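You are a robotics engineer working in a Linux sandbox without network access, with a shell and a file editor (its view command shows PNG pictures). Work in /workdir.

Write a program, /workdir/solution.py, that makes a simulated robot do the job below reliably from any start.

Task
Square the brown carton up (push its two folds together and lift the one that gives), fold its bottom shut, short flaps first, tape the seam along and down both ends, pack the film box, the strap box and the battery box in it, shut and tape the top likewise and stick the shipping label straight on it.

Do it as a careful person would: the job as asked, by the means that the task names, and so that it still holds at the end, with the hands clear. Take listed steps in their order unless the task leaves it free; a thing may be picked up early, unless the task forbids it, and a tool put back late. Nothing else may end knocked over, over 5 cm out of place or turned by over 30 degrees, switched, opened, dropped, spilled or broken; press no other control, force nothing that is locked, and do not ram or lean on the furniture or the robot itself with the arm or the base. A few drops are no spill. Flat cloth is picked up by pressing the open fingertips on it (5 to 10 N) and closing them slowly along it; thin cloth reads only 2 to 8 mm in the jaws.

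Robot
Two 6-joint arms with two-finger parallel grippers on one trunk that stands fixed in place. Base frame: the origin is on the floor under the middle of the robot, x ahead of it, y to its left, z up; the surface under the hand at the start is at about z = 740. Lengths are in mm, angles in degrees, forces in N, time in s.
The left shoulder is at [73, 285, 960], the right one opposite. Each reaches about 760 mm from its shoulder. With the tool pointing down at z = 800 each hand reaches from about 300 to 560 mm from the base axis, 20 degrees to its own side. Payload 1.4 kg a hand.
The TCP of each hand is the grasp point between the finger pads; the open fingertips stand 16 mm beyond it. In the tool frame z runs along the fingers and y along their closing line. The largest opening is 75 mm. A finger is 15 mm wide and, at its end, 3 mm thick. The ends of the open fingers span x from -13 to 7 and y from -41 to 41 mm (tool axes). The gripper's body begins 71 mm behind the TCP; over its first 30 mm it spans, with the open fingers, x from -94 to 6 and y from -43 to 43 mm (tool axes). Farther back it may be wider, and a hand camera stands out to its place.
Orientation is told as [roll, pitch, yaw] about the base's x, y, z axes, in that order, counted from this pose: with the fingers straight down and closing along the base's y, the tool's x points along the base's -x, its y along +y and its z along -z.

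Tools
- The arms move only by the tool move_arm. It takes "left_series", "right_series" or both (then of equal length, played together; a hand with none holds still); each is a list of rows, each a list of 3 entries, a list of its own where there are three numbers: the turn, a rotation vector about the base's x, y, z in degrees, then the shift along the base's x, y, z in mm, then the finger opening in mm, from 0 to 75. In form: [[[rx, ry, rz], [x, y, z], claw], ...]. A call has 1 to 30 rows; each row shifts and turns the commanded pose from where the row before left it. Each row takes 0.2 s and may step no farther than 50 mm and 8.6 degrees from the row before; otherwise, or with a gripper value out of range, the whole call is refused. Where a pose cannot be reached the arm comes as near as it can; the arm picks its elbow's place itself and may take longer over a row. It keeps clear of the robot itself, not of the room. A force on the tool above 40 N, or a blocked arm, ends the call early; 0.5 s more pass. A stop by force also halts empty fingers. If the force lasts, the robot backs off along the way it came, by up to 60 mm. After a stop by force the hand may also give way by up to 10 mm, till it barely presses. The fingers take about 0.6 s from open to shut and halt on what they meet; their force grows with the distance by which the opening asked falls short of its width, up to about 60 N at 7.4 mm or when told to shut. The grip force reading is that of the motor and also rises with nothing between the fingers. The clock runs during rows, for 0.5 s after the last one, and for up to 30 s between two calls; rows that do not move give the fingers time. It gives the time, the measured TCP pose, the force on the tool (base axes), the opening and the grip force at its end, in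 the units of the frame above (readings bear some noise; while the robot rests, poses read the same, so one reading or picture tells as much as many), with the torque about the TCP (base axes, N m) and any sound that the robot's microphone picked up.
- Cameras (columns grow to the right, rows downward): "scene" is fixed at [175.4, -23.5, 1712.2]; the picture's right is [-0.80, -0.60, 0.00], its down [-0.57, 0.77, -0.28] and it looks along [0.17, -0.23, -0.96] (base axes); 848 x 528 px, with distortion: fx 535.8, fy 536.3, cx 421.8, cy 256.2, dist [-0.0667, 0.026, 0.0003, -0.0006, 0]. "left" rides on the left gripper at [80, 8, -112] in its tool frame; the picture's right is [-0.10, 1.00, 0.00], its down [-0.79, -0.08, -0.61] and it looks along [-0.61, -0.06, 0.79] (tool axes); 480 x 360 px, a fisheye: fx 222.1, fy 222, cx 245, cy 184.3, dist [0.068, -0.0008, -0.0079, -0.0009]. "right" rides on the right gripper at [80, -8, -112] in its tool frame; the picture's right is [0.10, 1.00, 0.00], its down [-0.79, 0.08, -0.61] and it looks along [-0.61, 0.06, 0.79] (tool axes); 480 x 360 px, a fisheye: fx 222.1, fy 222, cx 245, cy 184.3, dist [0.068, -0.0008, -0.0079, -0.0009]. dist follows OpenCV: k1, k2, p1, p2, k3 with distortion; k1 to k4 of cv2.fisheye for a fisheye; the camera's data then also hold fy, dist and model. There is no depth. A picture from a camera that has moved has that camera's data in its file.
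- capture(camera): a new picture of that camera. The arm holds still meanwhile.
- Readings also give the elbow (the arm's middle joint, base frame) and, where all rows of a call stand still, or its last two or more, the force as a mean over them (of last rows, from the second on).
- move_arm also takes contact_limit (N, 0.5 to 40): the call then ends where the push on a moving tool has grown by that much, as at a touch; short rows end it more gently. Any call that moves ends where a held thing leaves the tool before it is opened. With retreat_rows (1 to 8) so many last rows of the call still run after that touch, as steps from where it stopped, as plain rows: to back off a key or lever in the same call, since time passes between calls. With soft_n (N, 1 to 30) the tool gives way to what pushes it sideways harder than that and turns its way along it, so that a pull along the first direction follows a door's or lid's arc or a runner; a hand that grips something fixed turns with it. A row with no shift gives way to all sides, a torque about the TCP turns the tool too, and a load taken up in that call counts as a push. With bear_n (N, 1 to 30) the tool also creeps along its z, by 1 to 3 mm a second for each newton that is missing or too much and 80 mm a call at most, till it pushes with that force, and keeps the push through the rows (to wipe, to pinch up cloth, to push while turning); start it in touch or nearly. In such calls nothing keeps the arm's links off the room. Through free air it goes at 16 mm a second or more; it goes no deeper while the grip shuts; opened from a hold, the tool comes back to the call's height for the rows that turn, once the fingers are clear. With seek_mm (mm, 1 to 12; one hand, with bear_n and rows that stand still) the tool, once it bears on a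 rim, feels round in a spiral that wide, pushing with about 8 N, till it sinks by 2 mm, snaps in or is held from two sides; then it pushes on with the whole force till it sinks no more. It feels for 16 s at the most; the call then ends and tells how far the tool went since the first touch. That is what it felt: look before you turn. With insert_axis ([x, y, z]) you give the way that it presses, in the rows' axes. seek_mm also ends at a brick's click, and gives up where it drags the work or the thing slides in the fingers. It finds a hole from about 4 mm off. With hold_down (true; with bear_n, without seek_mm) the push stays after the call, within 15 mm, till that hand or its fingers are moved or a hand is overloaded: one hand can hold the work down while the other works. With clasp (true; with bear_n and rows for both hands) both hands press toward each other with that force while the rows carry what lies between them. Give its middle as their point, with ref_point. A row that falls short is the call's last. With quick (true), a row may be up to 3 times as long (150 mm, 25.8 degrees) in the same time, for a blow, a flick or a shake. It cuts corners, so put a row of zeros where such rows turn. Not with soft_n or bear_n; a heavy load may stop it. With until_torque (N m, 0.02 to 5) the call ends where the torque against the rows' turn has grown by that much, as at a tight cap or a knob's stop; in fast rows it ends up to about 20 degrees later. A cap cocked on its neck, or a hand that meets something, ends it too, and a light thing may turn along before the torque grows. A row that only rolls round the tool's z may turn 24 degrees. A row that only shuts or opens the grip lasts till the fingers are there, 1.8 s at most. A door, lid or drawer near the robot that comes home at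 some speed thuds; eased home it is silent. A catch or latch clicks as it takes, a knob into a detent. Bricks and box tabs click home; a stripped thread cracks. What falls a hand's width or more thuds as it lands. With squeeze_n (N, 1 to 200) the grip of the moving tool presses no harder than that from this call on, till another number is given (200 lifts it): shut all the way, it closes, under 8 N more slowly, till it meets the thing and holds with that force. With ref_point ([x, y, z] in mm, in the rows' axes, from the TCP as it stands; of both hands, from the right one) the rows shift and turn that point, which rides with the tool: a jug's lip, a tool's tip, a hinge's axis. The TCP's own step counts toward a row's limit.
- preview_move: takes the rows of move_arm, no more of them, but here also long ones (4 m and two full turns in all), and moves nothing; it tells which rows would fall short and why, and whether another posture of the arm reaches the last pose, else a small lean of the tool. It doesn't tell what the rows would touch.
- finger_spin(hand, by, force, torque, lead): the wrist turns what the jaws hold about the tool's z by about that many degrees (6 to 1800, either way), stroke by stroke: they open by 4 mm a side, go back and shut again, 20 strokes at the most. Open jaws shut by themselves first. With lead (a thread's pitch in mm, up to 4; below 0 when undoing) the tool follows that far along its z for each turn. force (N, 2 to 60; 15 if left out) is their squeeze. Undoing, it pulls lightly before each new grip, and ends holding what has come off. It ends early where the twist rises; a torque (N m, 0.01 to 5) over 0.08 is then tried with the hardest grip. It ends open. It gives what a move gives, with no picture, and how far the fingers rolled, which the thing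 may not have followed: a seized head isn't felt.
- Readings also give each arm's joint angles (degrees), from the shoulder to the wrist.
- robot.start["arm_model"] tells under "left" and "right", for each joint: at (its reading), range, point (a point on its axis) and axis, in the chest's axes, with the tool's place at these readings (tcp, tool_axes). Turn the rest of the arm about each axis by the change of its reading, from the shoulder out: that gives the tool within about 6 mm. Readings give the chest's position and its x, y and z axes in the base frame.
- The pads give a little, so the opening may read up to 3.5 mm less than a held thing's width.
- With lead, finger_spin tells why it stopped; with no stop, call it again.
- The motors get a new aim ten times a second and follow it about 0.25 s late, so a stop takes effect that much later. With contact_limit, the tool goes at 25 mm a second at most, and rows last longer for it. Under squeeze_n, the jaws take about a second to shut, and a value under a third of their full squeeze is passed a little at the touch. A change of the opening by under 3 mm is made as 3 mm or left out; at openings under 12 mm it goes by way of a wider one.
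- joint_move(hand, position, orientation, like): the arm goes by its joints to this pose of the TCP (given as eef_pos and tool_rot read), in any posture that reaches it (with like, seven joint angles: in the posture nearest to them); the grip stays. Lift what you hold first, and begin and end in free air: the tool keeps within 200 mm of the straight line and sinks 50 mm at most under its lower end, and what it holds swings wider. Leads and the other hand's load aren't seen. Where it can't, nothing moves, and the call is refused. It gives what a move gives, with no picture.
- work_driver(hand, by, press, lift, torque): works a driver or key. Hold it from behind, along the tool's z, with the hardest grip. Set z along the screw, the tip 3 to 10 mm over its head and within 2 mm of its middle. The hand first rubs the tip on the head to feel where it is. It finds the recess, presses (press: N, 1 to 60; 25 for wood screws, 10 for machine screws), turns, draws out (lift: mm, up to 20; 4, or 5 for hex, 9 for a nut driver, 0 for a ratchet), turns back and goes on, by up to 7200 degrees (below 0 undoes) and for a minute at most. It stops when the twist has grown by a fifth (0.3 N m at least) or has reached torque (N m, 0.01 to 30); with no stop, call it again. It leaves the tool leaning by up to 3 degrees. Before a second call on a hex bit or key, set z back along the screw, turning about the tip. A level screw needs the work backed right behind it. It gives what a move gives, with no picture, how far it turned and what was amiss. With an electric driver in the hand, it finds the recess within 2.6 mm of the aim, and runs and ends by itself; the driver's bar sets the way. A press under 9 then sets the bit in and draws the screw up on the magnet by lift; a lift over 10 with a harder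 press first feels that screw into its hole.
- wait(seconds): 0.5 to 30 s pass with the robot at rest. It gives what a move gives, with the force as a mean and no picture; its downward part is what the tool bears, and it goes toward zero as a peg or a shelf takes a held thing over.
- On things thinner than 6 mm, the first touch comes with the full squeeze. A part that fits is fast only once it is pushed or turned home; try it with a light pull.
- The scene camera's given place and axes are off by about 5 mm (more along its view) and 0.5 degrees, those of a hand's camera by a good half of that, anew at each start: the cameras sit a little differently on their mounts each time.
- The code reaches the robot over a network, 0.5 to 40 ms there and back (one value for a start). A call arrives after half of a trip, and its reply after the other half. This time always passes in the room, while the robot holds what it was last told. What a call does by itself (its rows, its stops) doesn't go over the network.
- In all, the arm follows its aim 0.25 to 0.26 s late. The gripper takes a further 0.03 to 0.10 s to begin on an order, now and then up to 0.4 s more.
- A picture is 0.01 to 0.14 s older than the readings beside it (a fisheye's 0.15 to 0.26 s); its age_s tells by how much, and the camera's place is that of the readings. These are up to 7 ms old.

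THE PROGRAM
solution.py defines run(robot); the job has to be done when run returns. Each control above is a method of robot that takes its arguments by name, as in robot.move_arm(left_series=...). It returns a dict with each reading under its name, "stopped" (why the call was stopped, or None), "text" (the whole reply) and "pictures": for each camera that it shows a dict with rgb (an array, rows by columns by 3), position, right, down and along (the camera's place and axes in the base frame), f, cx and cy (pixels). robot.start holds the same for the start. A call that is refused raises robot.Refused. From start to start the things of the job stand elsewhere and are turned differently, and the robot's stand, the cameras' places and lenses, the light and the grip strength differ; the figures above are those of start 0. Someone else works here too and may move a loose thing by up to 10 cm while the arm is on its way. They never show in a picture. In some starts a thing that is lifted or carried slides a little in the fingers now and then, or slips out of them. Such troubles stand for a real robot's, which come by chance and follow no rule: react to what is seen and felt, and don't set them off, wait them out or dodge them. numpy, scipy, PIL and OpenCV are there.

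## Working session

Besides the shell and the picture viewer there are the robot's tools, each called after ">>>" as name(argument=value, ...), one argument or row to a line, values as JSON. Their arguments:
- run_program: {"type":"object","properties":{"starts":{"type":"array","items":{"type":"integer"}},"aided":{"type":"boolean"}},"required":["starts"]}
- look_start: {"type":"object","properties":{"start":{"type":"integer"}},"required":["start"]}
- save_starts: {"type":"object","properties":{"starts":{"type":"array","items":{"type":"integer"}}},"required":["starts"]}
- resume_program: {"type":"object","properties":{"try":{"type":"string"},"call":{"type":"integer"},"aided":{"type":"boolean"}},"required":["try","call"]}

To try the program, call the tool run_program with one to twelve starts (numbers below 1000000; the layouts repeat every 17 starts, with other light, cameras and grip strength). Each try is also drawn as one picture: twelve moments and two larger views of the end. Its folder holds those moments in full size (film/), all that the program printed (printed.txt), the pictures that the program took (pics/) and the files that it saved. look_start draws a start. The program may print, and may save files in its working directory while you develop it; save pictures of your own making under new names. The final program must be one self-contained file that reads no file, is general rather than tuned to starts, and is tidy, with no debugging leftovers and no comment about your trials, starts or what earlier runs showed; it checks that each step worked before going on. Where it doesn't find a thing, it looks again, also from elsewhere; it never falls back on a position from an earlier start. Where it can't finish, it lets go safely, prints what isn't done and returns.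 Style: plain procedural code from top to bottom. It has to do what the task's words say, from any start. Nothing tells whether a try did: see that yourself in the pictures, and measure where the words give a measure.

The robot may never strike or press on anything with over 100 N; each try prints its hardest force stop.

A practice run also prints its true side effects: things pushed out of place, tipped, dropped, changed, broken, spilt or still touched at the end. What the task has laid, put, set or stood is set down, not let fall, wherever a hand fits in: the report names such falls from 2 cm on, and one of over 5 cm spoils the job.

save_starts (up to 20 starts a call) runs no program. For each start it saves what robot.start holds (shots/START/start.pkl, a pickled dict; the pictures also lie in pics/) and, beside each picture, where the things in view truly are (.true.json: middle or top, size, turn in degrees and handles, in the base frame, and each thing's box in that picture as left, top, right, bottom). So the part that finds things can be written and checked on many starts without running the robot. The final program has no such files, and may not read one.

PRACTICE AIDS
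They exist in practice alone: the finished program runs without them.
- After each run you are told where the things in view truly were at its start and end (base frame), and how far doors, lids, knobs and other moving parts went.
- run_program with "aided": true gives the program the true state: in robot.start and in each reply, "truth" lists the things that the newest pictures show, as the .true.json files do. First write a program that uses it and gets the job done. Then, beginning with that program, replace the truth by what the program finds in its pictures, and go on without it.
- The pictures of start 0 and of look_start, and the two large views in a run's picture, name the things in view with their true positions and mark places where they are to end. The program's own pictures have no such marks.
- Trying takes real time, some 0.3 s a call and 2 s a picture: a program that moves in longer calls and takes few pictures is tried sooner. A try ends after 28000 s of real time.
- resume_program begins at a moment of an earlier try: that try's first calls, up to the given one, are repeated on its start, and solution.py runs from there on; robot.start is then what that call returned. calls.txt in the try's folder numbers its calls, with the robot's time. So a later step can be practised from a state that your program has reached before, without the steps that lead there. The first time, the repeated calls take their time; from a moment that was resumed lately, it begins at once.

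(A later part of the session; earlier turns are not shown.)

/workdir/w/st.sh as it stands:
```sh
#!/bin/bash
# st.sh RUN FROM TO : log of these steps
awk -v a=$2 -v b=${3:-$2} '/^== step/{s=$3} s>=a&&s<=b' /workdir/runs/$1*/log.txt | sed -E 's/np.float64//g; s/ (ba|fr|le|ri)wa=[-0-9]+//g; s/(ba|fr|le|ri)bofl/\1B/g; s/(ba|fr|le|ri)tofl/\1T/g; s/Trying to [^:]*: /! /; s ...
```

>>> run_program(
  starts=[100,101,102,103,104,105,106,107,108,109,110,111],
  aided=true,
)

```text
start 100: the program ran to its end; ended at 1940 s after 928 calls; force stops 0; side effects: none; picture: runs/106_start100/film.png
truly, at the start (base frame, mm): brown carton middle [510.0, -98.0, 742.0], turned -99.0 degrees; film box middle [684.0, 59.0, 759.0], turned 25.0 degrees; brown carton inside top [466.0, -91.0, 818.0], turned -99.0 degrees; strap box middle [438.0, 132.0, 760.0], turned -30.0 degrees; battery box middle [488.0, 291.0, 755.0], turned -56.0 degrees; shipping label middle [651.0, 192.0, 815.0], turned -80.0 degrees; brown carton front bottom flap middle [422.0, -84.0, 742.0], turned to 0.0 degrees (shut 90.0, open 0.0); brown carton back bottom flap middle [398.0, -232.0, 751.0], turned to 0.0 degrees (shut 90.0, open 0.0); brown carton left bottom flap middle [432.0, -50.0, 748.0], turned to 0.0 degrees (shut 90.0, open 0.0); brown carton right bottom flap middle [397.0, -268.0, 744.0], turned to -0.0 degrees (shut 90.0, open 0.0); brown carton back wall middle [486.0, -246.0, 751.0], turned to 178.0 degrees (shut 90.0, open 0.0); brown carton left wall middle [516.0, -64.0, 748.0], turned to 2.0 degrees (shut 90.0, open 0.0); brown carton left top flap middle [599.0, -77.0, 748.0], turned to 0.0 degrees (shut 90.0, open 0.0); brown carton front top flap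 middle [598.0, -113.0, 742.0], turned to 0.0 degrees (shut 90.0, open 0.0); brown carton back top flap middle [574.0, -261.0, 751.0], turned to 0.0 degrees (shut 90.0, open 0.0)
truly, at the end (base frame, mm): brown carton middle [523.0, -179.0, 792.0], turned -92.0 degrees; shipping label middle [479.0, -172.0, 845.0], turned 179.0 degrees
truly, parts that move: brown carton front bottom flap turns from 90 (shut) to 0 (open) degrees: 0 at the start, -0.1 to 90.2 on the way, 89.9 at the end; brown carton back bottom flap turns from 90 (shut) to 0 (open) degrees: 0 at the start, -14.4 to 90.3 on the way, 89.9 at the end; brown carton left bottom flap turns from 90 (shut) to 0 (open) degrees: 0 at the start, 0 to 154.7 on the way, 89.7 at the end; brown carton right bottom flap turns from 90 (shut) to 0 (open) degrees: -0 at the start, -0.3 to 152.2 on the way, 89.7 at the end; brown carton back wall turns from 90 (shut) to 0 (open) degrees: 178 at the start, 45 to 178 on the way, 91 at the end; brown carton left wall turns from 90 (shut) to 0 (open) degrees: 2 at the start, 2 to 135 on the way, 89 at the end; brown carton left top flap turns from 90 (shut) to 0 (open) degrees: 0 at the start, -1.6 to 132.3 on the way, 89.8 at the end; brown carton front top flap turns from 90 (shut) to 0 (open) degrees: 0 at the start, -1 to 90.3 on the way, 90.1 at the end

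start 101: the program ran to its end; ended at 1811 s after 860 calls; force stops 0; side effects: none; picture: runs/106_start101/film.png
truly, at the start (base frame, mm): film box middle [590.0, 92.0, 759.0], turned 1.0 degrees; brown carton inside top [348.0, -61.0, 818.0], turned -90.0 degrees; strap box middle [390.0, 106.0, 760.0], turned -8.0 degrees; battery box middle [395.0, 232.0, 755.0], turned 62.0 degrees; shipping label middle [540.0, 213.0, 815.0], turned -56.0 degrees; brown carton front bottom flap middle [303.0, -62.0, 742.0], turned to 0.0 degrees (shut 90.0, open 0.0); brown carton left bottom flap middle [307.0, -26.0, 748.0], turned to 0.0 degrees (shut 90.0, open 0.0); brown carton back bottom flap middle [304.0, -211.0, 751.0], turned to 0.0 degrees (shut 90.0, open 0.0); brown carton left wall middle [392.0, -26.0, 748.0], turned to 2.0 degrees (shut 90.0, open 0.0); brown carton back wall middle [393.0, -211.0, 751.0], turned to 178.0 degrees (shut 90.0, open 0.0); brown carton left top flap middle [477.0, -26.0, 748.0], turned to 0.0 degrees (shut 90.0, open 0.0); brown carton front top flap middle [481.0, -61.0, 742.0], turned to 0.0 degrees (shut 90.0, open 0.0); brown carton back top flap middle [482.0, -211.0, 751.0], turned to 0.0 degrees (shut 90.0, open 0.0); label feeder middle [562.0, 227.0, 777.0], turned -56.0 degrees
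truly, at the end (base frame, mm): brown carton middle [497.0, -182.0, 792.0], turned -88.0 degrees; shipping label middle [454.0, -189.0, 845.0], turned -177.0 degrees
truly, parts that move: brown carton front bottom flap turns from 90 (shut) to 0 (open) degrees: 0 at the start, -1.4 to 90.3 on the way, 90 at the end; brown carton left bottom flap turns from 90 (shut) to 0 (open) degrees: 0 at the start, 0 to 154.2 on the way, 89.7 at the end; brown carton back bottom flap turns from 90 (shut) to 0 (open) degrees: 0 at the start, -10 to 90.4 on the way, 90 at the end; brown carton left wall turns from 90 (shut) to 0 (open) degrees: 2 at the start, 2 to 135 on the way, 88.9 at the end; brown carton back wall turns from 90 (shut) to 0 (open) degrees: 178 at the start, 45 to 178 on the way, 91.1 at the end; brown carton left top flap turns from 90 (shut) to 0 (open) degrees: 0 at the start, 0 to 134.3 on the way, 89.9 at the end; brown carton front top flap turns from 90 (shut) to 0 (open) degrees: 0 at the start, -2.1 to 90.3 on the way, 90.2 at the end; brown carton back top flap turns from 90 (shut) to 0 (open) degrees: 0 at the start, -1.2 to 90.3 on the way, 90 at the end

start 102: the program ran to its end; ended at 1503 s after 698 calls; force stops 0; side effects: none; picture: runs/106_start102/film.png
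truly, at the start (base frame, mm): brown carton middle [317.0, -256.0, 742.0], turned -65.0 degrees; film box middle [485.0, -88.0, 759.0], turned 177.0 degrees; brown carton inside top [276.0, -274.0, 818.0], turned -65.0 degrees; strap box middle [314.0, -70.0, 760.0], turned 33.0 degrees; battery box middle [304.0, 76.0, 755.0], turned 45.0 degrees; shipping label middle [493.0, 83.0, 815.0], turned -116.0 degrees; brown carton back bottom flap middle [298.0, -429.0, 751.0], turned to 0.0 degrees (shut 90.0, open 0.0); brown carton back wall middle [379.0, -392.0, 751.0], turned to 178.0 degrees (shut 90.0, open 0.0); brown carton back top flap middle [460.0, -355.0, 751.0], turned to 0.0 degrees (shut 90.0, open 0.0); brown carton front bottom flap middle [236.0, -293.0, 742.0], turned to 0.0 degrees (shut 90.0, open 0.0); brown carton left bottom flap middle [225.0, -259.0, 748.0], turned to 0.0 degrees (shut 90.0, open 0.0); brown carton left wall middle [302.0, -224.0, 748.0], turned to 2.0 degrees (shut 90.0, open 0.0); brown carton front top flap middle [398.0, -219.0, 742.0], turned to 0.0 degrees (shut 90.0, open 0.0); brown carton left top flap middle [380.0, -189.0, 748.0], turned to 0.0 degrees (shut 90.0, open 0.0); red tape gun middle [364.0, -666.0, 769.0], turned 10.0 degrees; label feeder middle [516.0, 72.0, 777.0], turned -116.0 degrees
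truly, at the end (base frame, mm): brown carton middle [484.0, -226.0, 792.0], turned -90.0 degrees; shipping label middle [435.0, -230.0, 845.0], turned 179.0 degrees
truly, parts that move: brown carton back bottom flap turns from 90 (shut) to 0 (open) degrees: 0 at the start, -14.1 to 90.1 on the way, 89.9 at the end; brown carton back wall turns from 90 (shut) to 0 (open) degrees: 178 at the start, 45 to 178 on the way, 91.1 at the end; brown carton back top flap turns from 90 (shut) to 0 (open) degrees: 0 at the start, -1 to 90.3 on the way, 90.1 at the end; brown carton front bottom flap turns from 90 (shut) to 0 (open) degrees: 0 at the start, -1.5 to 90.4 on the way, 90 at the end; brown carton left bottom flap turns from 90 (shut) to 0 (open) degrees: 0 at the start, 0 to 161.3 on the way, 89.7 at the end; brown carton left wall turns from 90 (shut) to 0 (open) degrees: 2 at the start, 2 to 135 on the way, 88.9 at the end; brown carton front top flap turns from 90 (shut) to 0 (open) degrees: 0 at the start, 0 to 90.3 on the way, 90.2 at the end; brown carton left top flap turns from 90 (shut) to 0 (open) degrees: 0 at the start, 0 to 134.4 on the way, 89.9 at the end

start 103: the program ran to its end; ended at 1715 s after 794 calls; force stops 0; side effects: none; picture: runs/106_start103/film.png
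truly, at the start (base frame, mm): brown carton middle [489.0, -273.0, 742.0], turned -110.0 degrees; film box middle [607.0, -103.0, 759.0], turned -176.0 degrees; brown carton inside top [447.0, -258.0, 818.0], turned -110.0 degrees; strap box middle [463.0, -73.0, 760.0], turned 5.0 degrees; battery box middle [518.0, 119.0, 755.0], turned 5.0 degrees; shipping label middle [705.0, 29.0, 815.0], turned -98.0 degrees; brown carton back bottom flap middle [355.0, -384.0, 751.0], turned to 0.0 degrees (shut 90.0, open 0.0); brown carton right bottom flap middle [347.0, -418.0, 744.0], turned to -0.0 degrees (shut 90.0, open 0.0); brown carton front bottom flap middle [406.0, -243.0, 742.0], turned to 0.0 degrees (shut 90.0, open 0.0); brown carton left bottom flap middle [421.0, -211.0, 748.0], turned to 0.0 degrees (shut 90.0, open 0.0); brown carton back wall middle [439.0, -414.0, 751.0], turned to 178.0 degrees (shut 90.0, open 0.0); brown carton left wall middle [501.0, -240.0, 748.0], turned to 2.0 degrees (shut 90.0, open 0.0); brown carton back top flap middle [522.0, -444.0, 751.0], turned to 0.0 degrees (shut 90.0, open 0.0); brown carton front top flap middle [573.0, -303.0, 742.0], turned to 0.0 degrees (shut 90.0, open 0.0); brown carton left top flap middle [581.0, -269.0, 748.0], turned to 0.0 degrees (shut 90.0, open 0.0); red tape gun middle [514.0, -666.0, 769.0], turned 10.0 degrees
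truly, at the end (base frame, mm): brown carton middle [507.0, -183.0, 792.0], turned -91.0 degrees; shipping label middle [468.0, -174.0, 845.0], turned 179.0 degrees
truly, parts that move: brown carton back bottom flap turns from 90 (shut) to 0 (open) degrees: 0 at the start, -12.1 to 90 on the way, 90 at the end; brown carton right bottom flap turns from 90 (shut) to 0 (open) degrees: -0 at the start, -0 to 160.2 on the way, 89.7 at the end; brown carton front bottom flap turns from 90 (shut) to 0 (open) degrees: 0 at the start, 0 to 90.4 on the way, 90 at the end; brown carton left bottom flap turns from 90 (shut) to 0 (open) degrees: 0 at the start, 0 to 157.6 on the way, 89.7 at the end; brown carton back wall turns from 90 (shut) to 0 (open) degrees: 178 at the start, 45 to 178 on the way, 91.1 at the end; brown carton left wall turns from 90 (shut) to 0 (open) degrees: 2 at the start, 2 to 135 on the way, 88.9 at the end; brown carton back top flap turns from 90 (shut) to 0 (open) degrees: 0 at the start, -0.4 to 90.2 on the way, 89.7 at the end; brown carton front top flap turns from 90 (shut) to 0 (open) degrees: 0 at the start, 0 to 90.3 on the way, 90.2 at the end

start 104: the program ran to its end; ended at 1651 s after 774 calls; force stops 0; side effects: none; picture: runs/106_start104/film.png
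truly, at the start (base frame, mm): brown carton middle [450.0, -255.0, 742.0], turned -90.0 degrees; film box middle [575.0, -94.0, 759.0], turned 159.0 degrees; brown carton inside top [405.0, -255.0, 818.0], turned -90.0 degrees; strap box middle [371.0, -16.0, 760.0], turned -1.0 degrees; battery box middle [455.0, 103.0, 755.0], turned -18.0 degrees; shipping label middle [555.0, 50.0, 815.0], turned -90.0 degrees; brown carton left bottom flap middle [365.0, -220.0, 748.0], turned to 0.0 degrees (shut 90.0, open 0.0); brown carton front bottom flap middle [361.0, -255.0, 742.0], turned to 0.0 degrees (shut 90.0, open 0.0); brown carton back bottom flap middle [361.0, -405.0, 751.0], turned to 0.0 degrees (shut 90.0, open 0.0); brown carton left wall middle [450.0, -220.0, 748.0], turned to 2.0 degrees (shut 90.0, open 0.0); brown carton back wall middle [450.0, -405.0, 751.0], turned to 178.0 degrees (shut 90.0, open 0.0); brown carton left top flap middle [535.0, -220.0, 748.0], turned to 0.0 degrees (shut 90.0, open 0.0); brown carton front top flap middle [539.0, -255.0, 742.0], turned to 0.0 degrees (shut 90.0, open 0.0); brown carton back top flap middle [539.0, -405.0, 751.0], turned to 0.0 degrees (shut 90.0, open 0.0)
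truly, at the end (base frame, mm): brown carton middle [510.0, -183.0, 792.0], turned -89.0 degrees; shipping label middle [468.0, -177.0, 845.0], turned -178.0 degrees
truly, parts that move: brown carton left bottom flap turns from 90 (shut) to 0 (open) degrees: 0 at the start, 0 to 156.7 on the way, 89.7 at the end; brown carton front bottom flap turns from 90 (shut) to 0 (open) degrees: 0 at the start, 0 to 90.3 on the way, 89.8 at the end; brown carton back bottom flap turns from 90 (shut) to 0 (open) degrees: 0 at the start, -19.8 to 89.9 on the way, 89.9 at the end; brown carton left wall turns from 90 (shut) to 0 (open) degrees: 2 at the start, 2 to 135 on the way, 88 at the end; brown carton back wall turns from 90 (shut) to 0 (open) degrees: 178 at the start, 45 to 178 on the way, 92 at the end; brown carton left top flap turns from 90 (shut) to 0 (open) degrees: 0 at the start, 0 to 134.4 on the way, 89.9 at the end; brown carton front top flap turns from 90 (shut) to 0 (open) degrees: 0 at the start, -0.8 to 90.3 on the way, 90.2 at the end; brown carton back top flap turns from 90 (shut) to 0 (open) degrees: 0 at the start, -1.5 to 89.9 on the way, 89.6 at the end

start 105: the program ran to its end; ended at 1461 s after 691 calls; force stops 0; side effects: none; picture: runs/106_start105/film.png
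truly, at the start (base frame, mm): brown carton middle [458.0, -169.0, 742.0], turned -97.0 degrees; film box middle [540.0, 37.0, 759.0], turned -99.0 degrees; brown carton inside top [413.0, -163.0, 818.0], turned -97.0 degrees; strap box middle [375.0, 62.0, 760.0], turned 147.0 degrees; battery box middle [533.0, 206.0, 755.0], turned 91.0 degrees; shipping label middle [653.0, 169.0, 815.0], turned -125.0 degrees; brown carton front bottom flap middle [369.0, -157.0, 742.0], turned to 0.0 degrees (shut 90.0, open 0.0); brown carton left bottom flap middle [378.0, -123.0, 748.0], turned to 0.0 degrees (shut 90.0, open 0.0); brown carton left wall middle [462.0, -134.0, 748.0], turned to 2.0 degrees (shut 90.0, open 0.0); brown carton back bottom flap middle [350.0, -306.0, 751.0], turned to 0.0 degrees (shut 90.0, open 0.0); brown carton back wall middle [439.0, -317.0, 751.0], turned to 178.0 degrees (shut 90.0, open 0.0); brown carton left top flap middle [546.0, -144.0, 748.0], turned to 0.0 degrees (shut 90.0, open 0.0); brown carton front top flap middle [546.0, -180.0, 742.0], turned to 0.0 degrees (shut 90.0, open 0.0); brown carton back top flap middle [527.0, -328.0, 751.0], turned to 0.0 degrees (shut 90.0, open 0.0); carton leaflet middle [760.0, -244.0, 873.0], turned -94.0 degrees
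truly, at the end (base frame, mm): brown carton middle [486.0, -171.0, 792.0], turned -87.0 degrees; shipping label middle [443.0, -173.0, 845.0], turned -177.0 degrees
truly, parts that move: brown carton front bottom flap turns from 90 (shut) to 0 (open) degrees: 0 at the start, 0 to 90.3 on the way, 90.1 at the end; brown carton left bottom flap turns from 90 (shut) to 0 (open) degrees: 0 at the start, 0 to 152.5 on the way, 89.7 at the end; brown carton left wall turns from 90 (shut) to 0 (open) degrees: 2 at the start, 2 to 135 on the way, 88.9 at the end; brown carton back bottom flap turns from 90 (shut) to 0 (open) degrees: 0 at the start, -11.3 to 90.1 on the way, 89.8 at the end; brown carton back wall turns from 90 (shut) to 0 (open) degrees: 178 at the start, 45 to 178 on the way, 91.1 at the end; brown carton left top flap turns from 90 (shut) to 0 (open) degrees: 0 at the start, 0 to 134.4 on the way, 89.8 at the end; brown carton front top flap turns from 90 (shut) to 0 (open) degrees: 0 at the start, -0.2 to 90.3 on the way, 90.1 at the end; brown carton back top flap turns from 90 (shut) to 0 (open) degrees: 0 at the start, -3.1 to 90.2 on the way, 89.8 at the end

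start 106: the program ran to its end; ended at 1572 s after 740 calls; force stops 0; side effects: none; picture: runs/106_start106/film.png
truly, at the start (base frame, mm): brown carton middle [429.0, -92.0, 742.0], turned -87.0 degrees; film box middle [505.0, 111.0, 759.0], turned 12.0 degrees; brown carton inside top [385.0, -95.0, 818.0], turned -87.0 degrees; strap box middle [359.0, 144.0, 760.0], turned 35.0 degrees; battery box middle [299.0, 252.0, 755.0], turned -76.0 degrees; shipping label middle [504.0, 303.0, 815.0], turned -73.0 degrees; brown carton front bottom flap middle [340.0, -97.0, 742.0], turned to 0.0 degrees (shut 90.0, open 0.0); brown carton left bottom flap middle [343.0, -62.0, 748.0], turned to 0.0 degrees (shut 90.0, open 0.0); brown carton back bottom flap middle [349.0, -247.0, 751.0], turned to 0.0 degrees (shut 90.0, open 0.0); brown carton left wall middle [427.0, -57.0, 748.0], turned to 2.0 degrees (shut 90.0, open 0.0); brown carton back wall middle [437.0, -242.0, 751.0], turned to 178.0 degrees (shut 90.0, open 0.0); label feeder middle [528.0, 310.0, 777.0], turned -73.0 degrees; brown carton left top flap middle [512.0, -53.0, 748.0], turned to 0.0 degrees (shut 90.0, open 0.0); brown carton front top flap middle [518.0, -87.0, 742.0], turned to 0.0 degrees (shut 90.0, open 0.0); brown carton back top flap middle [526.0, -237.0, 751.0], turned to 0.0 degrees (shut 90.0, open 0.0); red tape gun middle [414.0, -466.0, 769.0], turned 10.0 degrees
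truly, at the end (base frame, mm): brown carton middle [498.0, -171.0, 792.0], turned -87.0 degrees; shipping label middle [452.0, -173.0, 845.0], turned -175.0 degrees
truly, parts that move: brown carton front bottom flap turns from 90 (shut) to 0 (open) degrees: 0 at the start, -1.5 to 90.3 on the way, 89.9 at the end; brown carton left bottom flap turns from 90 (shut) to 0 (open) degrees: 0 at the start, 0 to 153.3 on the way, 89.7 at the end; brown carton back bottom flap turns from 90 (shut) to 0 (open) degrees: 0 at the start, -18.8 to 90.2 on the way, 90 at the end; brown carton left wall turns from 90 (shut) to 0 (open) degrees: 2 at the start, 2 to 135 on the way, 89.1 at the end; brown carton back wall turns from 90 (shut) to 0 (open) degrees: 178 at the start, 45 to 178 on the way, 90.9 at the end; brown carton left top flap turns from 90 (shut) to 0 (open) degrees: 0 at the start, 0 to 134.3 on the way, 89.8 at the end; brown carton front top flap turns from 90 (shut) to 0 (open) degrees: 0 at the start, -0.7 to 90.3 on the way, 90.1 at the end; brown carton back top flap turns from 90 (shut) to 0 (open) degrees: 0 at the start, -0.9 to 90.3 on the way, 90 at the end

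start 107: the program ran to its end; ended at 1730 s after 825 calls; force stops 0; side effects: none; picture: runs/106_start107/film.png
truly, at the start (base frame, mm): brown carton middle [360.0, -220.0, 742.0], turned -78.0 degrees; film box middle [563.0, -100.0, 759.0], turned -13.0 degrees; brown carton inside top [316.0, -230.0, 818.0], turned -78.0 degrees; strap box middle [355.0, -21.0, 760.0], turned -143.0 degrees; battery box middle [267.0, 148.0, 755.0], turned -52.0 degrees; shipping label middle [496.0, 157.0, 815.0], turned -104.0 degrees; brown carton left bottom flap middle [270.0, -204.0, 748.0], turned to 0.0 degrees (shut 90.0, open 0.0); brown carton left wall middle [353.0, -186.0, 748.0], turned to 2.0 degrees (shut 90.0, open 0.0); brown carton front bottom flap middle [273.0, -239.0, 742.0], turned to 0.0 degrees (shut 90.0, open 0.0); brown carton left top flap middle [436.0, -168.0, 748.0], turned to 0.0 degrees (shut 90.0, open 0.0); brown carton front top flap middle [447.0, -202.0, 742.0], turned to 0.0 degrees (shut 90.0, open 0.0); brown carton back bottom flap middle [305.0, -385.0, 751.0], turned to 0.0 degrees (shut 90.0, open 0.0); brown carton back wall middle [392.0, -367.0, 751.0], turned to 178.0 degrees (shut 90.0, open 0.0); brown carton back top flap middle [478.0, -348.0, 751.0], turned to 0.0 degrees (shut 90.0, open 0.0); label feeder middle [521.0, 151.0, 777.0], turned -104.0 degrees; red tape gun middle [414.0, -616.0, 769.0], turned 10.0 degrees
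truly, at the end (base frame, mm): shipping label middle [461.0, -183.0, 845.0], turned -177.0 degrees
truly, parts that move: brown carton left bottom flap turns from 90 (shut) to 0 (open) degrees: 0 at the start, 0 to 153.6 on the way, 89.7 at the end; brown carton left wall turns from 90 (shut) to 0 (open) degrees: 2 at the start, 2 to 135 on the way, 89 at the end; brown carton front bottom flap turns from 90 (shut) to 0 (open) degrees: 0 at the start, 0 to 90.3 on the way, 90 at the end; brown carton left top flap turns from 90 (shut) to 0 (open) degrees: 0 at the start, 0 to 134.5 on the way, 89.9 at the end; brown carton front top flap turns from 90 (shut) to 0 (open) degrees: 0 at the start, 0 to 90.3 on the way, 90.2 at the end; brown carton back bottom flap turns from 90 (shut) to 0 (open) degrees: 0 at the start, -18.1 to 90.1 on the way, 89.9 at the end; brown carton back wall turns from 90 (shut) to 0 (open) degrees: 178 at the start, 45 to 178 on the way, 91 at the end; brown carton back top flap turns from 90 (shut) to 0 (open) degrees: 0 at the start, -1.6 to 90.1 on the way, 89.8 at the end

start 108: the program ran to its end; ended at 1157 s after 548 calls; force stops 0; side effects: none; picture: runs/106_start108/film.png
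truly, at the start (base frame, mm): brown carton middle [400.0, -205.0, 742.0], turned -90.0 degrees; film box middle [585.0, -34.0, 759.0], turned -140.0 degrees; brown carton inside top [355.0, -205.0, 818.0], turned -90.0 degrees; strap box middle [379.0, -10.0, 760.0], turned -82.0 degrees; battery box middle [251.0, 42.0, 755.0], turned 142.0 degrees; shipping label middle [505.0, 100.0, 815.0], turned -90.0 degrees; brown carton front bottom flap middle [311.0, -205.0, 742.0], turned to 0.0 degrees (shut 90.0, open 0.0); brown carton left bottom flap middle [315.0, -170.0, 748.0], turned to 0.0 degrees (shut 90.0, open 0.0); brown carton back bottom flap middle [311.0, -355.0, 751.0], turned to 0.0 degrees (shut 90.0, open 0.0); brown carton left wall middle [400.0, -170.0, 748.0], turned to 2.0 degrees (shut 90.0, open 0.0); brown carton back wall middle [400.0, -355.0, 751.0], turned to 178.0 degrees (shut 90.0, open 0.0); brown carton front top flap middle [489.0, -205.0, 742.0], turned to 0.0 degrees (shut 90.0, open 0.0); brown carton left top flap middle [485.0, -170.0, 748.0], turned to 0.0 degrees (shut 90.0, open 0.0); brown carton back top flap middle [489.0, -355.0, 751.0], turned to 0.0 degrees (shut 90.0, open 0.0); label feeder middle [531.0, 100.0, 777.0], turned -90.0 degrees; red tape gun middle [414.0, -616.0, 769.0], turned 10.0 degrees
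truly, at the end (base frame, mm): brown carton middle [338.0, -321.0, 792.0], turned 89.0 degrees; film box middle [588.0, -25.0, 759.0], turned -141.0 degrees; brown carton inside top [415.0, -323.0, 748.0], turned 89.0 degrees; strap box middle [381.0, -320.0, 767.0], turned 88.0 degrees; battery box middle [251.0, 42.0, 755.0], turned 142.0 degrees; shipping label middle [505.0, 100.0, 815.0], turned -90.0 degrees; brown carton front top flap middle [337.0, -321.0, 881.0], turned to -0.1 degrees (shut 90.0, open 0.0); brown carton left top flap middle [412.0, -431.0, 878.0], turned to 1.1 degrees (shut 90.0, open 0.0)
truly, parts that move: brown carton front bottom flap turns from 90 (shut) to 0 (open) degrees: 0 at the start, 0 to 90.3 on the way, 90.1 at the end; brown carton left bottom flap turns from 90 (shut) to 0 (open) degrees: 0 at the start, 0 to 156.9 on the way, 89.8 at the end; brown carton back bottom flap turns from 90 (shut) to 0 (open) degrees: 0 at the start, -10 to 90.1 on the way, 89.8 at the end; brown carton left wall turns from 90 (shut) to 0 (open) degrees: 2 at the start, 2 to 135 on the way, 87.4 at the end; brown carton back wall turns from 90 (shut) to 0 (open) degrees: 178 at the start, 45 to 178 on the way, 92.6 at the end; brown carton front top flap turns from 90 (shut) to 0 (open) degrees: 0 at the start, -0.1 to 1.4 on the way, -0.1 at the end; brown carton left top flap turns from 90 (shut) to 0 (open) degrees: 0 at the start, 0 to 2.2 on the way, 1.1 at the end; brown carton back top flap turns from 90 (shut) to 0 (open) degrees: 0 at the start, -0.5 to 8.2 on the way, -0.5 at the end

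start 109: the program ran to its end; ended at 1537 s after 715 calls; force stops 0; side effects: none; picture: runs/106_start109/film.png
truly, at the start (base frame, mm): brown carton middle [391.0, -138.0, 742.0], turned -86.0 degrees; film box middle [529.0, 60.0, 759.0], turned 175.0 degrees; brown carton inside top [346.0, -141.0, 818.0], turned -86.0 degrees; strap box middle [367.0, 78.0, 760.0], turned 55.0 degrees; battery box middle [363.0, 308.0, 755.0], turned 100.0 degrees; shipping label middle [500.0, 229.0, 815.0], turned -72.0 degrees; brown carton left bottom flap middle [304.0, -109.0, 748.0], turned to 0.0 degrees (shut 90.0, open 0.0); brown carton front bottom flap middle [302.0, -144.0, 742.0], turned to 0.0 degrees (shut 90.0, open 0.0); brown carton left wall middle [388.0, -103.0, 748.0], turned to 2.0 degrees (shut 90.0, open 0.0); brown carton left top flap middle [473.0, -97.0, 748.0], turned to 0.0 degrees (shut 90.0, open 0.0); brown carton front top flap middle [480.0, -132.0, 742.0], turned to 0.0 degrees (shut 90.0, open 0.0); brown carton back bottom flap middle [313.0, -294.0, 751.0], turned to 0.0 degrees (shut 90.0, open 0.0); brown carton back wall middle [401.0, -288.0, 751.0], turned to 178.0 degrees (shut 90.0, open 0.0); label feeder middle [525.0, 237.0, 777.0], turned -72.0 degrees; brown carton back top flap middle [490.0, -281.0, 751.0], turned to 0.0 degrees (shut 90.0, open 0.0); carton leaflet middle [739.0, -114.0, 873.0], turned -79.0 degrees
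truly, at the end (base frame, mm): brown carton middle [502.0, -183.0, 792.0], turned -86.0 degrees; shipping label middle [464.0, -183.0, 845.0], turned -175.0 degrees
truly, parts that move: brown carton left bottom flap turns from 90 (shut) to 0 (open) degrees: 0 at the start, 0 to 156.4 on the way, 89.7 at the end; brown carton front bottom flap turns from 90 (shut) to 0 (open) degrees: 0 at the start, 0 to 90.3 on the way, 89.9 at the end; brown carton left wall turns from 90 (shut) to 0 (open) degrees: 2 at the start, 2 to 135 on the way, 88.9 at the end; brown carton left top flap turns from 90 (shut) to 0 (open) degrees: 0 at the start, -3.5 to 132.3 on the way, 89.9 at the end; brown carton front top flap turns from 90 (shut) to 0 (open) degrees: 0 at the start, -0.5 to 90.3 on the way, 90.2 at the end; brown carton back bottom flap turns from 90 (shut) to 0 (open) degrees: 0 at the start, -9.8 to 90 on the way, 90 at the end; brown carton back wall turns from 90 (shut) to 0 (open) degrees: 178 at the start, 45 to 178 on the way, 91.1 at the end; brown carton back top flap turns from 90 (shut) to 0 (open) degrees: 0 at the start, -1.4 to 89.9 on the way, 89.5 at the end

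start 110: the program ran to its end; ended at 1500 s after 701 calls; force stops 0; side effects: none; picture: runs/106_start110/film.png
truly, at the start (base frame, mm): brown carton middle [475.0, -157.0, 742.0], turned -91.0 degrees; film box middle [542.0, 49.0, 759.0], turned -7.0 degrees; brown carton inside top [430.0, -156.0, 818.0], turned -91.0 degrees; strap box middle [399.0, 57.0, 760.0], turned -156.0 degrees; battery box middle [361.0, 163.0, 755.0], turned -52.0 degrees; shipping label middle [530.0, 216.0, 815.0], turned -103.0 degrees; brown carton left bottom flap middle [390.0, -121.0, 748.0], turned to 0.0 degrees (shut 90.0, open 0.0); brown carton front bottom flap middle [386.0, -156.0, 742.0], turned to 0.0 degrees (shut 90.0, open 0.0); brown carton left wall middle [475.0, -122.0, 748.0], turned to 2.0 degrees (shut 90.0, open 0.0); brown carton back bottom flap middle [383.0, -305.0, 751.0], turned to 0.0 degrees (shut 90.0, open 0.0); brown carton back wall middle [472.0, -307.0, 751.0], turned to 178.0 degrees (shut 90.0, open 0.0); brown carton left top flap middle [560.0, -124.0, 748.0], turned to 0.0 degrees (shut 90.0, open 0.0); brown carton front top flap middle [563.0, -159.0, 742.0], turned to 0.0 degrees (shut 90.0, open 0.0); brown carton back top flap middle [560.0, -309.0, 751.0], turned to 0.0 degrees (shut 90.0, open 0.0); label feeder middle [555.0, 211.0, 777.0], turned -103.0 degrees
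truly, at the end (base frame, mm): brown carton middle [502.0, -182.0, 792.0], turned -88.0 degrees; shipping label middle [458.0, -191.0, 846.0], turned -178.0 degrees
truly, parts that move: brown carton left bottom flap turns from 90 (shut) to 0 (open) degrees: 0 at the start, 0 to 155.7 on the way, 89.7 at the end; brown carton front bottom flap turns from 90 (shut) to 0 (open) degrees: 0 at the start, 0 to 90.3 on the way, 89.8 at the end; brown carton left wall turns from 90 (shut) to 0 (open) degrees: 2 at the start, 2 to 135 on the way, 88.9 at the end; brown carton back bottom flap turns from 90 (shut) to 0 (open) degrees: 0 at the start, -12.6 to 90 on the way, 89.8 at the end; brown carton back wall turns from 90 (shut) to 0 (open) degrees: 178 at the start, 45 to 178 on the way, 91.1 at the end; brown carton left top flap turns from 90 (shut) to 0 (open) degrees: 0 at the start, -0.2 to 134.4 on the way, 89.9 at the end; brown carton front top flap turns from 90 (shut) to 0 (open) degrees: 0 at the start, -1.2 to 90.3 on the way, 90.2 at the end; brown carton back top flap turns from 90 (shut) to 0 (open) degrees: 0 at the start, -1.5 to 90.2 on the way, 89.9 at the end

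start 111: the program ran to its end; ended at 772 s after 368 calls; force stops 0; side effects: order gun on the floor; picture: runs/106_start111/film.png
truly, at the start (base frame, mm): brown carton middle [290.0, -83.0, 742.0], turned -90.0 degrees; film box middle [482.0, 106.0, 759.0], turned 173.0 degrees; brown carton inside top [245.0, -83.0, 818.0], turned -90.0 degrees; strap box middle [348.0, 175.0, 760.0], turned 11.0 degrees; battery box middle [359.0, 276.0, 755.0], turned -166.0 degrees; shipping label middle [459.0, 227.0, 815.0], turned -96.0 degrees; label feeder middle [485.0, 224.0, 777.0], turned -96.0 degrees; brown carton left wall middle [290.0, -48.0, 748.0], turned to 2.0 degrees (shut 90.0, open 0.0); brown carton left bottom flap middle [205.0, -48.0, 748.0], turned to 0.0 degrees (shut 90.0, open 0.0); brown carton front bottom flap middle [201.0, -83.0, 742.0], turned to 0.0 degrees (shut 90.0, open 0.0); brown carton left top flap middle [375.0, -48.0, 748.0], turned to 0.0 degrees (shut 90.0, open 0.0); brown carton front top flap middle [379.0, -83.0, 742.0], turned to 0.0 degrees (shut 90.0, open 0.0); brown carton back wall middle [290.0, -233.0, 751.0], turned to 178.0 degrees (shut 90.0, open 0.0); brown carton back bottom flap middle [202.0, -233.0, 751.0], turned to 0.0 degrees (shut 90.0, open 0.0); brown carton back top flap middle [379.0, -233.0, 751.0], turned to 0.0 degrees (shut 90.0, open 0.0)
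truly, at the end (base frame, mm): brown carton middle [317.0, -161.0, 866.0], turned -88.0 degrees; film box middle [482.0, 106.0, 759.0], turned 173.0 degrees; brown carton inside top [394.0, -158.0, 911.0], turned -88.0 degrees; strap box middle [348.0, 175.0, 760.0], turned 11.0 degrees; battery box middle [359.0, 276.0, 755.0], turned -166.0 degrees; shipping label middle [459.0, 227.0, 815.0], turned -96.0 degrees
truly, parts that move: brown carton left wall turns from 90 (shut) to 0 (open) degrees: 2 at the start, 2 to 135 on the way, 87.5 at the end; brown carton left bottom flap turns from 90 (shut) to 0 (open) degrees: 0 at the start, 0 to 154.9 on the way, 90 at the end; brown carton front bottom flap turns from 90 (shut) to 0 (open) degrees: 0 at the start, 0 to 90.3 on the way, 90.3 at the end; brown carton left top flap turns from 90 (shut) to 0 (open) degrees: 0 at the start, 0 to 0 on the way, 0 at the end; brown carton front top flap turns from 90 (shut) to 0 (open) degrees: 0 at the start, 0 to 3.6 on the way, 1.1 at the end; brown carton back wall turns from 90 (shut) to 0 (open) degrees: 178 at the start, 45 to 178 on the way, 92.5 at the end; brown carton back bottom flap turns from 90 (shut) to 0 (open) degrees: 0 at the start, -11.3 to 90.2 on the way, 90.2 at the end; brown carton back top flap turns from 90 (shut) to 0 (open) degrees: 0 at the start, 0 to 4.2 on the way, 0.8 at the end
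```

```bash
cd /workdir/w; python3 sum.py 106 | cut -c1-260
```

```text
100(L15): [14@402] !film box not in fingersx3 !film box moved DONE
101(L16): [7@161] R-slipx2 DONE
102(L0): [13@334] R-reach DONE
103(L1): [14@364] !film box not in fingers [22@640] !it not turned [25@716] !label moved DONE
104(L2): [10@260] !tape gun slid in fingers [16@489] L-blocked DONE
105(L3): DONE
106(L4): [14@363] !film box not in fingers DONE
107(L5): [10@263] !tape gun slid in fingersx2 DONE
108(L6): [13@331] !strap box not to be seen in carton !strap box nowhere to be seen !strap box not in fingersx2 !strap box movedx2 FAILED
109(L7): DONE
110(L8): DONE
111(L9): [7@173] R-slip !tape gun slipped out R-body !tape gun nowhere to be seenx4 FAILED
```

```bash
cd /workdir/w; N=60 ./st.sh 106_start108 13 13; echo; N=50 ./st.sh 106_start100 14 14
```

```text
== step 13 call 331 t 684.0
  scene [426 -202 -1] q0.90 standing  [361 -208 792] 88.0 90
  see film box scene [578 -26 41] q0.87  true [588 -25 759] -141.0
  see strap box scene [368 -8 -83] q0.94  true [377 -8 760] -83.0
 relay strap box 25 left 180 (40, 0, 0) [360.   0. 180.]
  see strap box left [368 -11 -83] q0.94  true [377 -8 760] -83.0
 l tip[366 -18 763] err[-3 3 -2][0 1 0] F[1 1 4] w75.1
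 l tip[369 -22 814] err[0 -1 0][0 1 0] F[0 0 -4] w48.4
  see film box scene [578 -26 41] q0.87  true [588 -25 759] -141.0
  see strap box scene [360 3 0] q0.96  true [369 3 760] 0.0
 direct strap box 28 180 (0, 0, 0)
  see strap box right [360 6 0] q0.97  true [369 3 760] 0.0
 r tip[360 5 761] err[0 -1 0][-1 0 0] F[2 0 2] w74.5
 r tip[360 4 807] err[0 -2 -4][-1 0 -1] F[1 1 -4] w48.4
 r tip[394 -204 776] err[4 1 1][1 -1 0] F[1 0 3] w48.4
    in  baB=90 leB=90 leT=1 riB=90 [361 -208 793] 89.0 90
  see strap box right [391 -205 89] q0.03  true [401 -206 767] 89.0
   berth [387 -201 89]
! the strap box is not to be seen in the carton.
  scene [425 -202 0] q0.90 standing  [358 -208 792] 89.0 90
  see strap box right [390 -202 90] q0.04  true [401 -206 767] 89.0
   berth [386 -202 90]
  see film box scene [578 -26 41] q0.87  true [588 -25 759] -141.0
  see strap box scene [783 -120 38] q0.07  true [401 -206 767] 89.0
  see strap box left [750 -110 25] q0.33  true [401 -206 767] 89.0
  see strap box right [684 -665 90] q0.30  true [401 -206 767] 89.0
  see strap box right [704 -654 81] q0.22  true [401 -206 767] 89.0
  see strap box left [752 -112 23] q0.33  true [401 -206 767] 89.0
! the strap box is nowhere to be seen.
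  scene [425 -202 0] q0.90 standing  [358 -208 792] 89.0 90
  see strap box right [386 -202 90] q0.02  true [401 -206 767] 89.0
   berth [386 -202 90]
  see film box scene [578 -25 40] q0.87  true [588 -25 759] -141.0
  see strap box scene [783 -120 38] q0.07  true [401 -206 767] 89.0
  see strap box left [746 -110 20] q0.36  true [401 -206 767] 89.0
  see strap box right [762 -647 -90] q0.40  true [401 -206 767] 89.0
  see strap box right [695 -605 90] q0.22  true [401 -206 767] 89.0
  see strap box left [746 -110 21] q0.35  true [401 -206 767] 89.0
 relay film box 1 left 0 (-15, (39.0), -20) [390.   0. 150.]
clasp {'left': (-35, 55), 'right': (-15, 55)} [56 59] 8.5
  P [425 -202 801] 0 theta 180 mid [434 -202 793] grip [-9 -16] [-19 -2] Fy [11 -13]
  P [408 -281 801] 0 theta 180 mid [424 -281 794] grip [-9 -14] [-19 -4] Fy [16 -2]
  P [400 -320 801] 0 theta 180 mid [414 -320 794] grip [-10 -13] [-19 -5] Fy [16 0]
    carried  baB=90 leB=90 leT=1 riB=90 [338 -321 794] 88.0 90
  scene [404 -318 0] q0.88 standing  [338 -321 792] 89.0 90
  see film box scene [578 -25 40] q0.87  true [588 -25 759] -141.0
  see strap box scene [783 -120 38] q0.07  true [381 -320 767] 88.0
PARKLAG left [-5 2 -12]
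  see strap box left [131 -728 17] q0.64  true [381 -320 767] 88.0
 direct strap box 30 180 (0, 0, 0)
  see strap box right [115 -598 -62] q0.32  true [381 -320 767] 88.0
  see strap box scene [783 -120 38] q0.07  true [381 -320 767] 88.0
PARKLAG left [-5 1 -14]
  see strap box left [135 -726 24] q0.63  true [381 -320 767] 88.0
  see strap box right [762 -662 -89] q0.42  true [381 -320 767] 88.0
  see strap box right [773 -89 -7] q0.63  true [381 -320 767] 88.0
  see strap box left [756 -114 22] q0.33  true [381 -320 767] 88.0
 r tip[136 -727 759] err[1 -1 -2][0 0 0] F[-1 0 3] w74.8
! the strap box is not in the fingers.
  scene [404 -318 -1] q0.88 standing  [338 -321 792] 89.0 90

== step 14 call 402 t 797.1
  scene [440 -177 -4] q0.81 standing  [359 -177 792] 87.0 90
  see film box scene [690 59 26] q0.86  true [684 59 759] 25.0
 relay film box 13 left 180 (50, (39.0), 10) [476.  30. 150.]
  see film box left [885 -60 33] q0.30  true [684 59 759] 25.0
  see film box scene [690 59 26] q0.85  true [684 59 759] 25.0
 l tip[679 33 792] err[12 -13 28][-3 -4 0] F[1 -1 5] w74.5
! the film box is not in the fingers.
  scene [440 -177 -4] q0.81 standing  [359 -177 792] 87.0 90
  see film box scene [692 57 26] q0.85  true [685 57 759] 26.0
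 relay film box 9 left 180 (50, (39.0), 20) [476.  30. 150.]
clasp {'left': (-25, 55), 'right': (-20, 55)} [141 57] 8.5
  P [440 -177 801] 0 theta 180 mid [434 -180 792] grip [6 -16] [-11 -8] Fy [13 -12]
  P [447 -212 801] 0 theta 180 mid [445 -215 792] grip [6 -15] [-12 -9] Fy [14 -2]
  P [450 -230 801] 0 theta 180 mid [450 -232 792] grip [5 -16] [-10 -9] Fy [14 -2]
    carried  baB=90 frB=90 leB=90 riB=90 [373 -233 792] 88.0 90
  scene [454 -232 -1] q0.74 standing  [373 -234 792] 88.0 90
  see film box scene [692 57 26] q0.85  true [685 57 759] 26.0
 relay film box 9 left 180 (50, (39.0), 20) [506.   0. 150.]
  see film box left [880 -59 33] q0.31  true [685 57 759] 26.0
  see film box scene [692 57 26] q0.85  true [685 57 759] 26.0
 l tip[682 26 798] err[12 -16 32][-3 -5 -1] F[0 0 7] w74.5
! the film box is not in the fingers.
  scene [454 -231 -1] q0.74 standing  [373 -234 792] 88.0 90
  see film box scene [692 56 27] q0.86  true [686 56 759] 26.0
 relay film box 11 left 180 (50, (39.0), 20) [506.   0. 150.]
  see film box left [878 -57 32] q0.33  true [686 56 759] 26.0
  see film box scene [692 56 27] q0.86  true [686 56 759] 26.0
 l tip[684 27 798] err[14 -14 32][-3 -5 -1] F[-3 1 6] w75.0
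! the film box is not in the fingers.
  scene [454 -231 -1] q0.74 standing  [373 -234 792] 88.0 90
  see film box scene [692 56 27] q0.85  true [686 56 759] 26.0
 relay film box 11 left 180 (50, (39.0), 20) [506.   0. 150.]
  see film box left [880 -58 30] q0.36  true [686 56 759] 26.0
! the film box has moved.
  scene [454 -231 -1] q0.74 standing  [373 -234 792] 88.0 90
  see film box scene [692 56 27] q0.86  true [686 56 759] 26.0
 relay film box 11 left 180 (50, (39.0), 20) [506.   0. 150.]
  see film box left [876 -57 30] q0.31  true [686 56 759] 26.0
  see film box scene [692 56 27] q0.86  true [686 56 759] 26.0
 l tip[667 38 767] err[-2 -2 2][0 0 -1] F[1 -1 4] w74.5
 l tip[671 39 812] err[1 -2 -3][0 0 0] F[1 -1 -4] w58.8
  see film box scene [516 2 -28] q0.84  true [510 2 759] -30.0
 direct film box 11 0 (0, 0, 12)
  see film box right [519 4 -30] q0.74  true [510 2 759] -30.0
 r tip[515 8 762] err[-6 1 3][0 0 0] F[1 0 2] w74.5
 r tip[515 7 807] err[-5 0 -3][0 0 0] F[-1 0 -5] w58.0
 r tip[486 -236 773] err[-4 -1 0][1 0 0] F[0 0 2] w58.0
    in  baB=90 leB=90 leT=-1 riB=90 [373 -234 792] 88.0 90
  see film box right [483 -246 89] q0.80  true [475 -248 766] -91.0
```

```bash
cd /workdir/w; N=40 ./st.sh 106_start111 7 7; echo;  N=30 ./st.sh 106_start103 14 14; N=24 ./st.sh 106_start106 14 14
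```

```text
== step 7 call 173 t 365.9
  see tape gun scene [361 -512 11] q0.80  
  scene [391 -158 1] q0.86 standing  [317 -161 866] -88.0 90
  see tape gun right [364 -510 11] q0.79  true [364 -516 769] 10.0
 r tip[307 -535 749] err[-5 3 -5][0 1 0] F[-1 -1 4] w21.8
 l tip[391 -80 921] err[2 3 -1][1 -1 0] F[-1 2 12] w62.0
    hold  baB=84 baT=1 frB=87 leB=90 riB=92 [318 -160 866] -88.0 90
 roller [7 -93 15] [-2 -1 7] 21.8 1 left [1 3 -4] 38
 roller [10 49 16] [-2 -4 -3] 21.8 4 left [2 3 -5] 8
    taped  baB=90 frB=90 leB=90 [318 -160 866] -88.0 90
heard ['heard: rip', 'heard: rip, rip, rip', 'heard: snap']
STOP row 2 (right hand): the held thing left the tool
! the tape gun has slipped out.
  see tape gun scene [398 -477 95] q0.43 on its roller 
  see tape gun right [406 -456 137] q0.45 on its roll true [384 -455 827] 85.0
  see tape gun left [523 -514 22] q0.25  
  see tape gun right [406 -455 137] q0.45 on its roll true [384 -455 827] 85.0
  see tape gun right [403 -466 123] q0.42 on its roll 
  see tape gun left [896 79 -69] q0.25 face down 
  see tape gun scene [255 -514 63] q0.56 on its roll true [258 -514 789] 63.0
  see tape gun right [274 -520 54] q0.33 on its roller true [258 -514 789] 63.0
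  see tape gun left [289 -586 -80] q0.53  true [258 -514 789] 63.0
  see tape gun right [274 -520 54] q0.34 on its roller true [258 -514 789] 63.0
  see tape gun right [528 -222 3] q0.25  
  see tape gun left [900 82 -69] q0.25 face down true [258 -514 789] 63.0
  see tape gun scene [180 -486 85] q0.68 on its roll true [181 -487 789] 85.0
STOP ["right hand out of reach, approached as far as the arm can: row 15 (row 15: the arm would meet the robot's body; s
! an arm was stopped on its way.
  see tape gun scene [428 -226 -53] q0.25  
  see tape gun right [752 -482 -9] q0.25 face down 
PARKLAG left [-3 1 -12]
  see tape gun left [620 -554 -142] q0.25 face down 
  see tape gun right [752 -482 -6] q0.25 face down 
  see tape gun right [528 -222 6] q0.25  
  see tape gun left [908 86 -66] q0.25 face down 
! the tape gun is nowhere to be seen.
  see tape gun scene [428 -226 -53] q0.25  
  see tape gun right [752 -482 -6] q0.25 face down 
  see tape gun left [622 -554 -140] q0.25 face down 
  see tape gun right [752 -470 -6] q0.25 face down 

== step 14 call 364 t 756.0
  scene [422 -244 0] q0.76 standing  [345 -254 792] 90.0 90
  see film box scene [610 -95 3] q0.86  true [608 -99 759] -179.0
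 relay film box 15 right 180 (30, (39.0), 20) [482.   0. 150.]
  see film box right [616 -92 1] q0.81  true [608 -99 759] -179.0
 r tip[583 -96 764] err[-2 1 2][0 0 0] F[0 1 2] w74.8
 r tip[582 -97 806] err[-3 0 -6][-1 0 0] F[-1 0 -4] w57.2
  see film box scene [476 8 -29] q0.84  true [474 2 759] 151.0
 direct film box 27 0 (0, 0, 0)
  see film box right [475 8 -30] q0.80  true [474 2 759] 151.0
 r tip[477 13 778] err[2 5 19][2 -1 -1] F[-1 -1 9] w74.8
! the film box is not in the fingers.
  scene [423 -244 0] q0.76 standing  [345 -254 792] 90.0 90
  see film box scene [541 19 -28] q0.85  true [539 14 759] 152.0
 direct film box 12 0 (0, 0, 12)
  see film box right [541 22 -29] q0.78  true [539 14 759] 152.0
 r tip[539 28 759] err[-4 3 -1][1 0 0] F[1 0 3] w74.9
 r tip[539 25 804] err[-3 0 -5][0 0 0] F[-1 0 -4] w57.8
 r tip[458 -248 773] err[-1 -1 0][0 0 0] F[0 -2 5] w57.8
    in  baB=90 frB=90 leB=90 leT=1 riB=90 [346 -254 793] 90.0 90
  see film box right [456 -254 89] q0.86  true [456 -260 767] 89.0
   berth [462 -244 90]
== step 14 call 363 t 734.6
  scene [424 -173 0] q0.82 standing  [347 -176 792] 90.0 90
  see film box scene [506 106 14] q0.82  true [505 111 759] 12.0
 relay film box 24 left 180 (30, 0, 0) [450.  60. 150.]
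  see film box left [506 108 13] q0.81  true [505 111 759] 12.0
 l tip[519 105 776] err[6 -5 15][-1 -1 -1] F[-1 -1 7] w74.9
! the film box is not in the fingers.
  scene [424 -173 0] q0.82 standing  [347 -176 792] 90.0 90
  see film box scene [529 56 13] q0.83  true [528 61 759] 11.0
 relay film box 24 left 180 (40, 0, 0) [450.  60. 150.]
  see film box left [527 57 12] q0.76  true [528 61 759] 11.0
 l tip[536 60 764] err[-1 0 1][0 1 -1] F[0 0 3] w74.9
 l tip[538 59 811] err[1 0 -2][0 0 -1] F[0 0 -5] w55.4
  see film box scene [451 62 -30] q0.82  true [450 66 759] -31.0
 direct film box 26 0 (0, 0, 12)
  see film box right [452 64 -31] q0.82  true [450 66 759] -31.0
 r tip[449 71 763] err[-5 4 4][0 0 0] F[0 1 2] w74.6
 r tip[449 68 809] err[-4 1 0][0 0 0] F[-1 0 -4] w57.1
 r tip[455 -176 772] err[-5 0 -1][0 1 0] F[2 -2 2] w57.1
    in  baB=90 frB=90 leB=90 riB=90 [347 -176 792] 90.0 90
  see film box right [455 -183 88] q0.80  true [454 -181 766] -91.0
   berth [463 -173 90]
```

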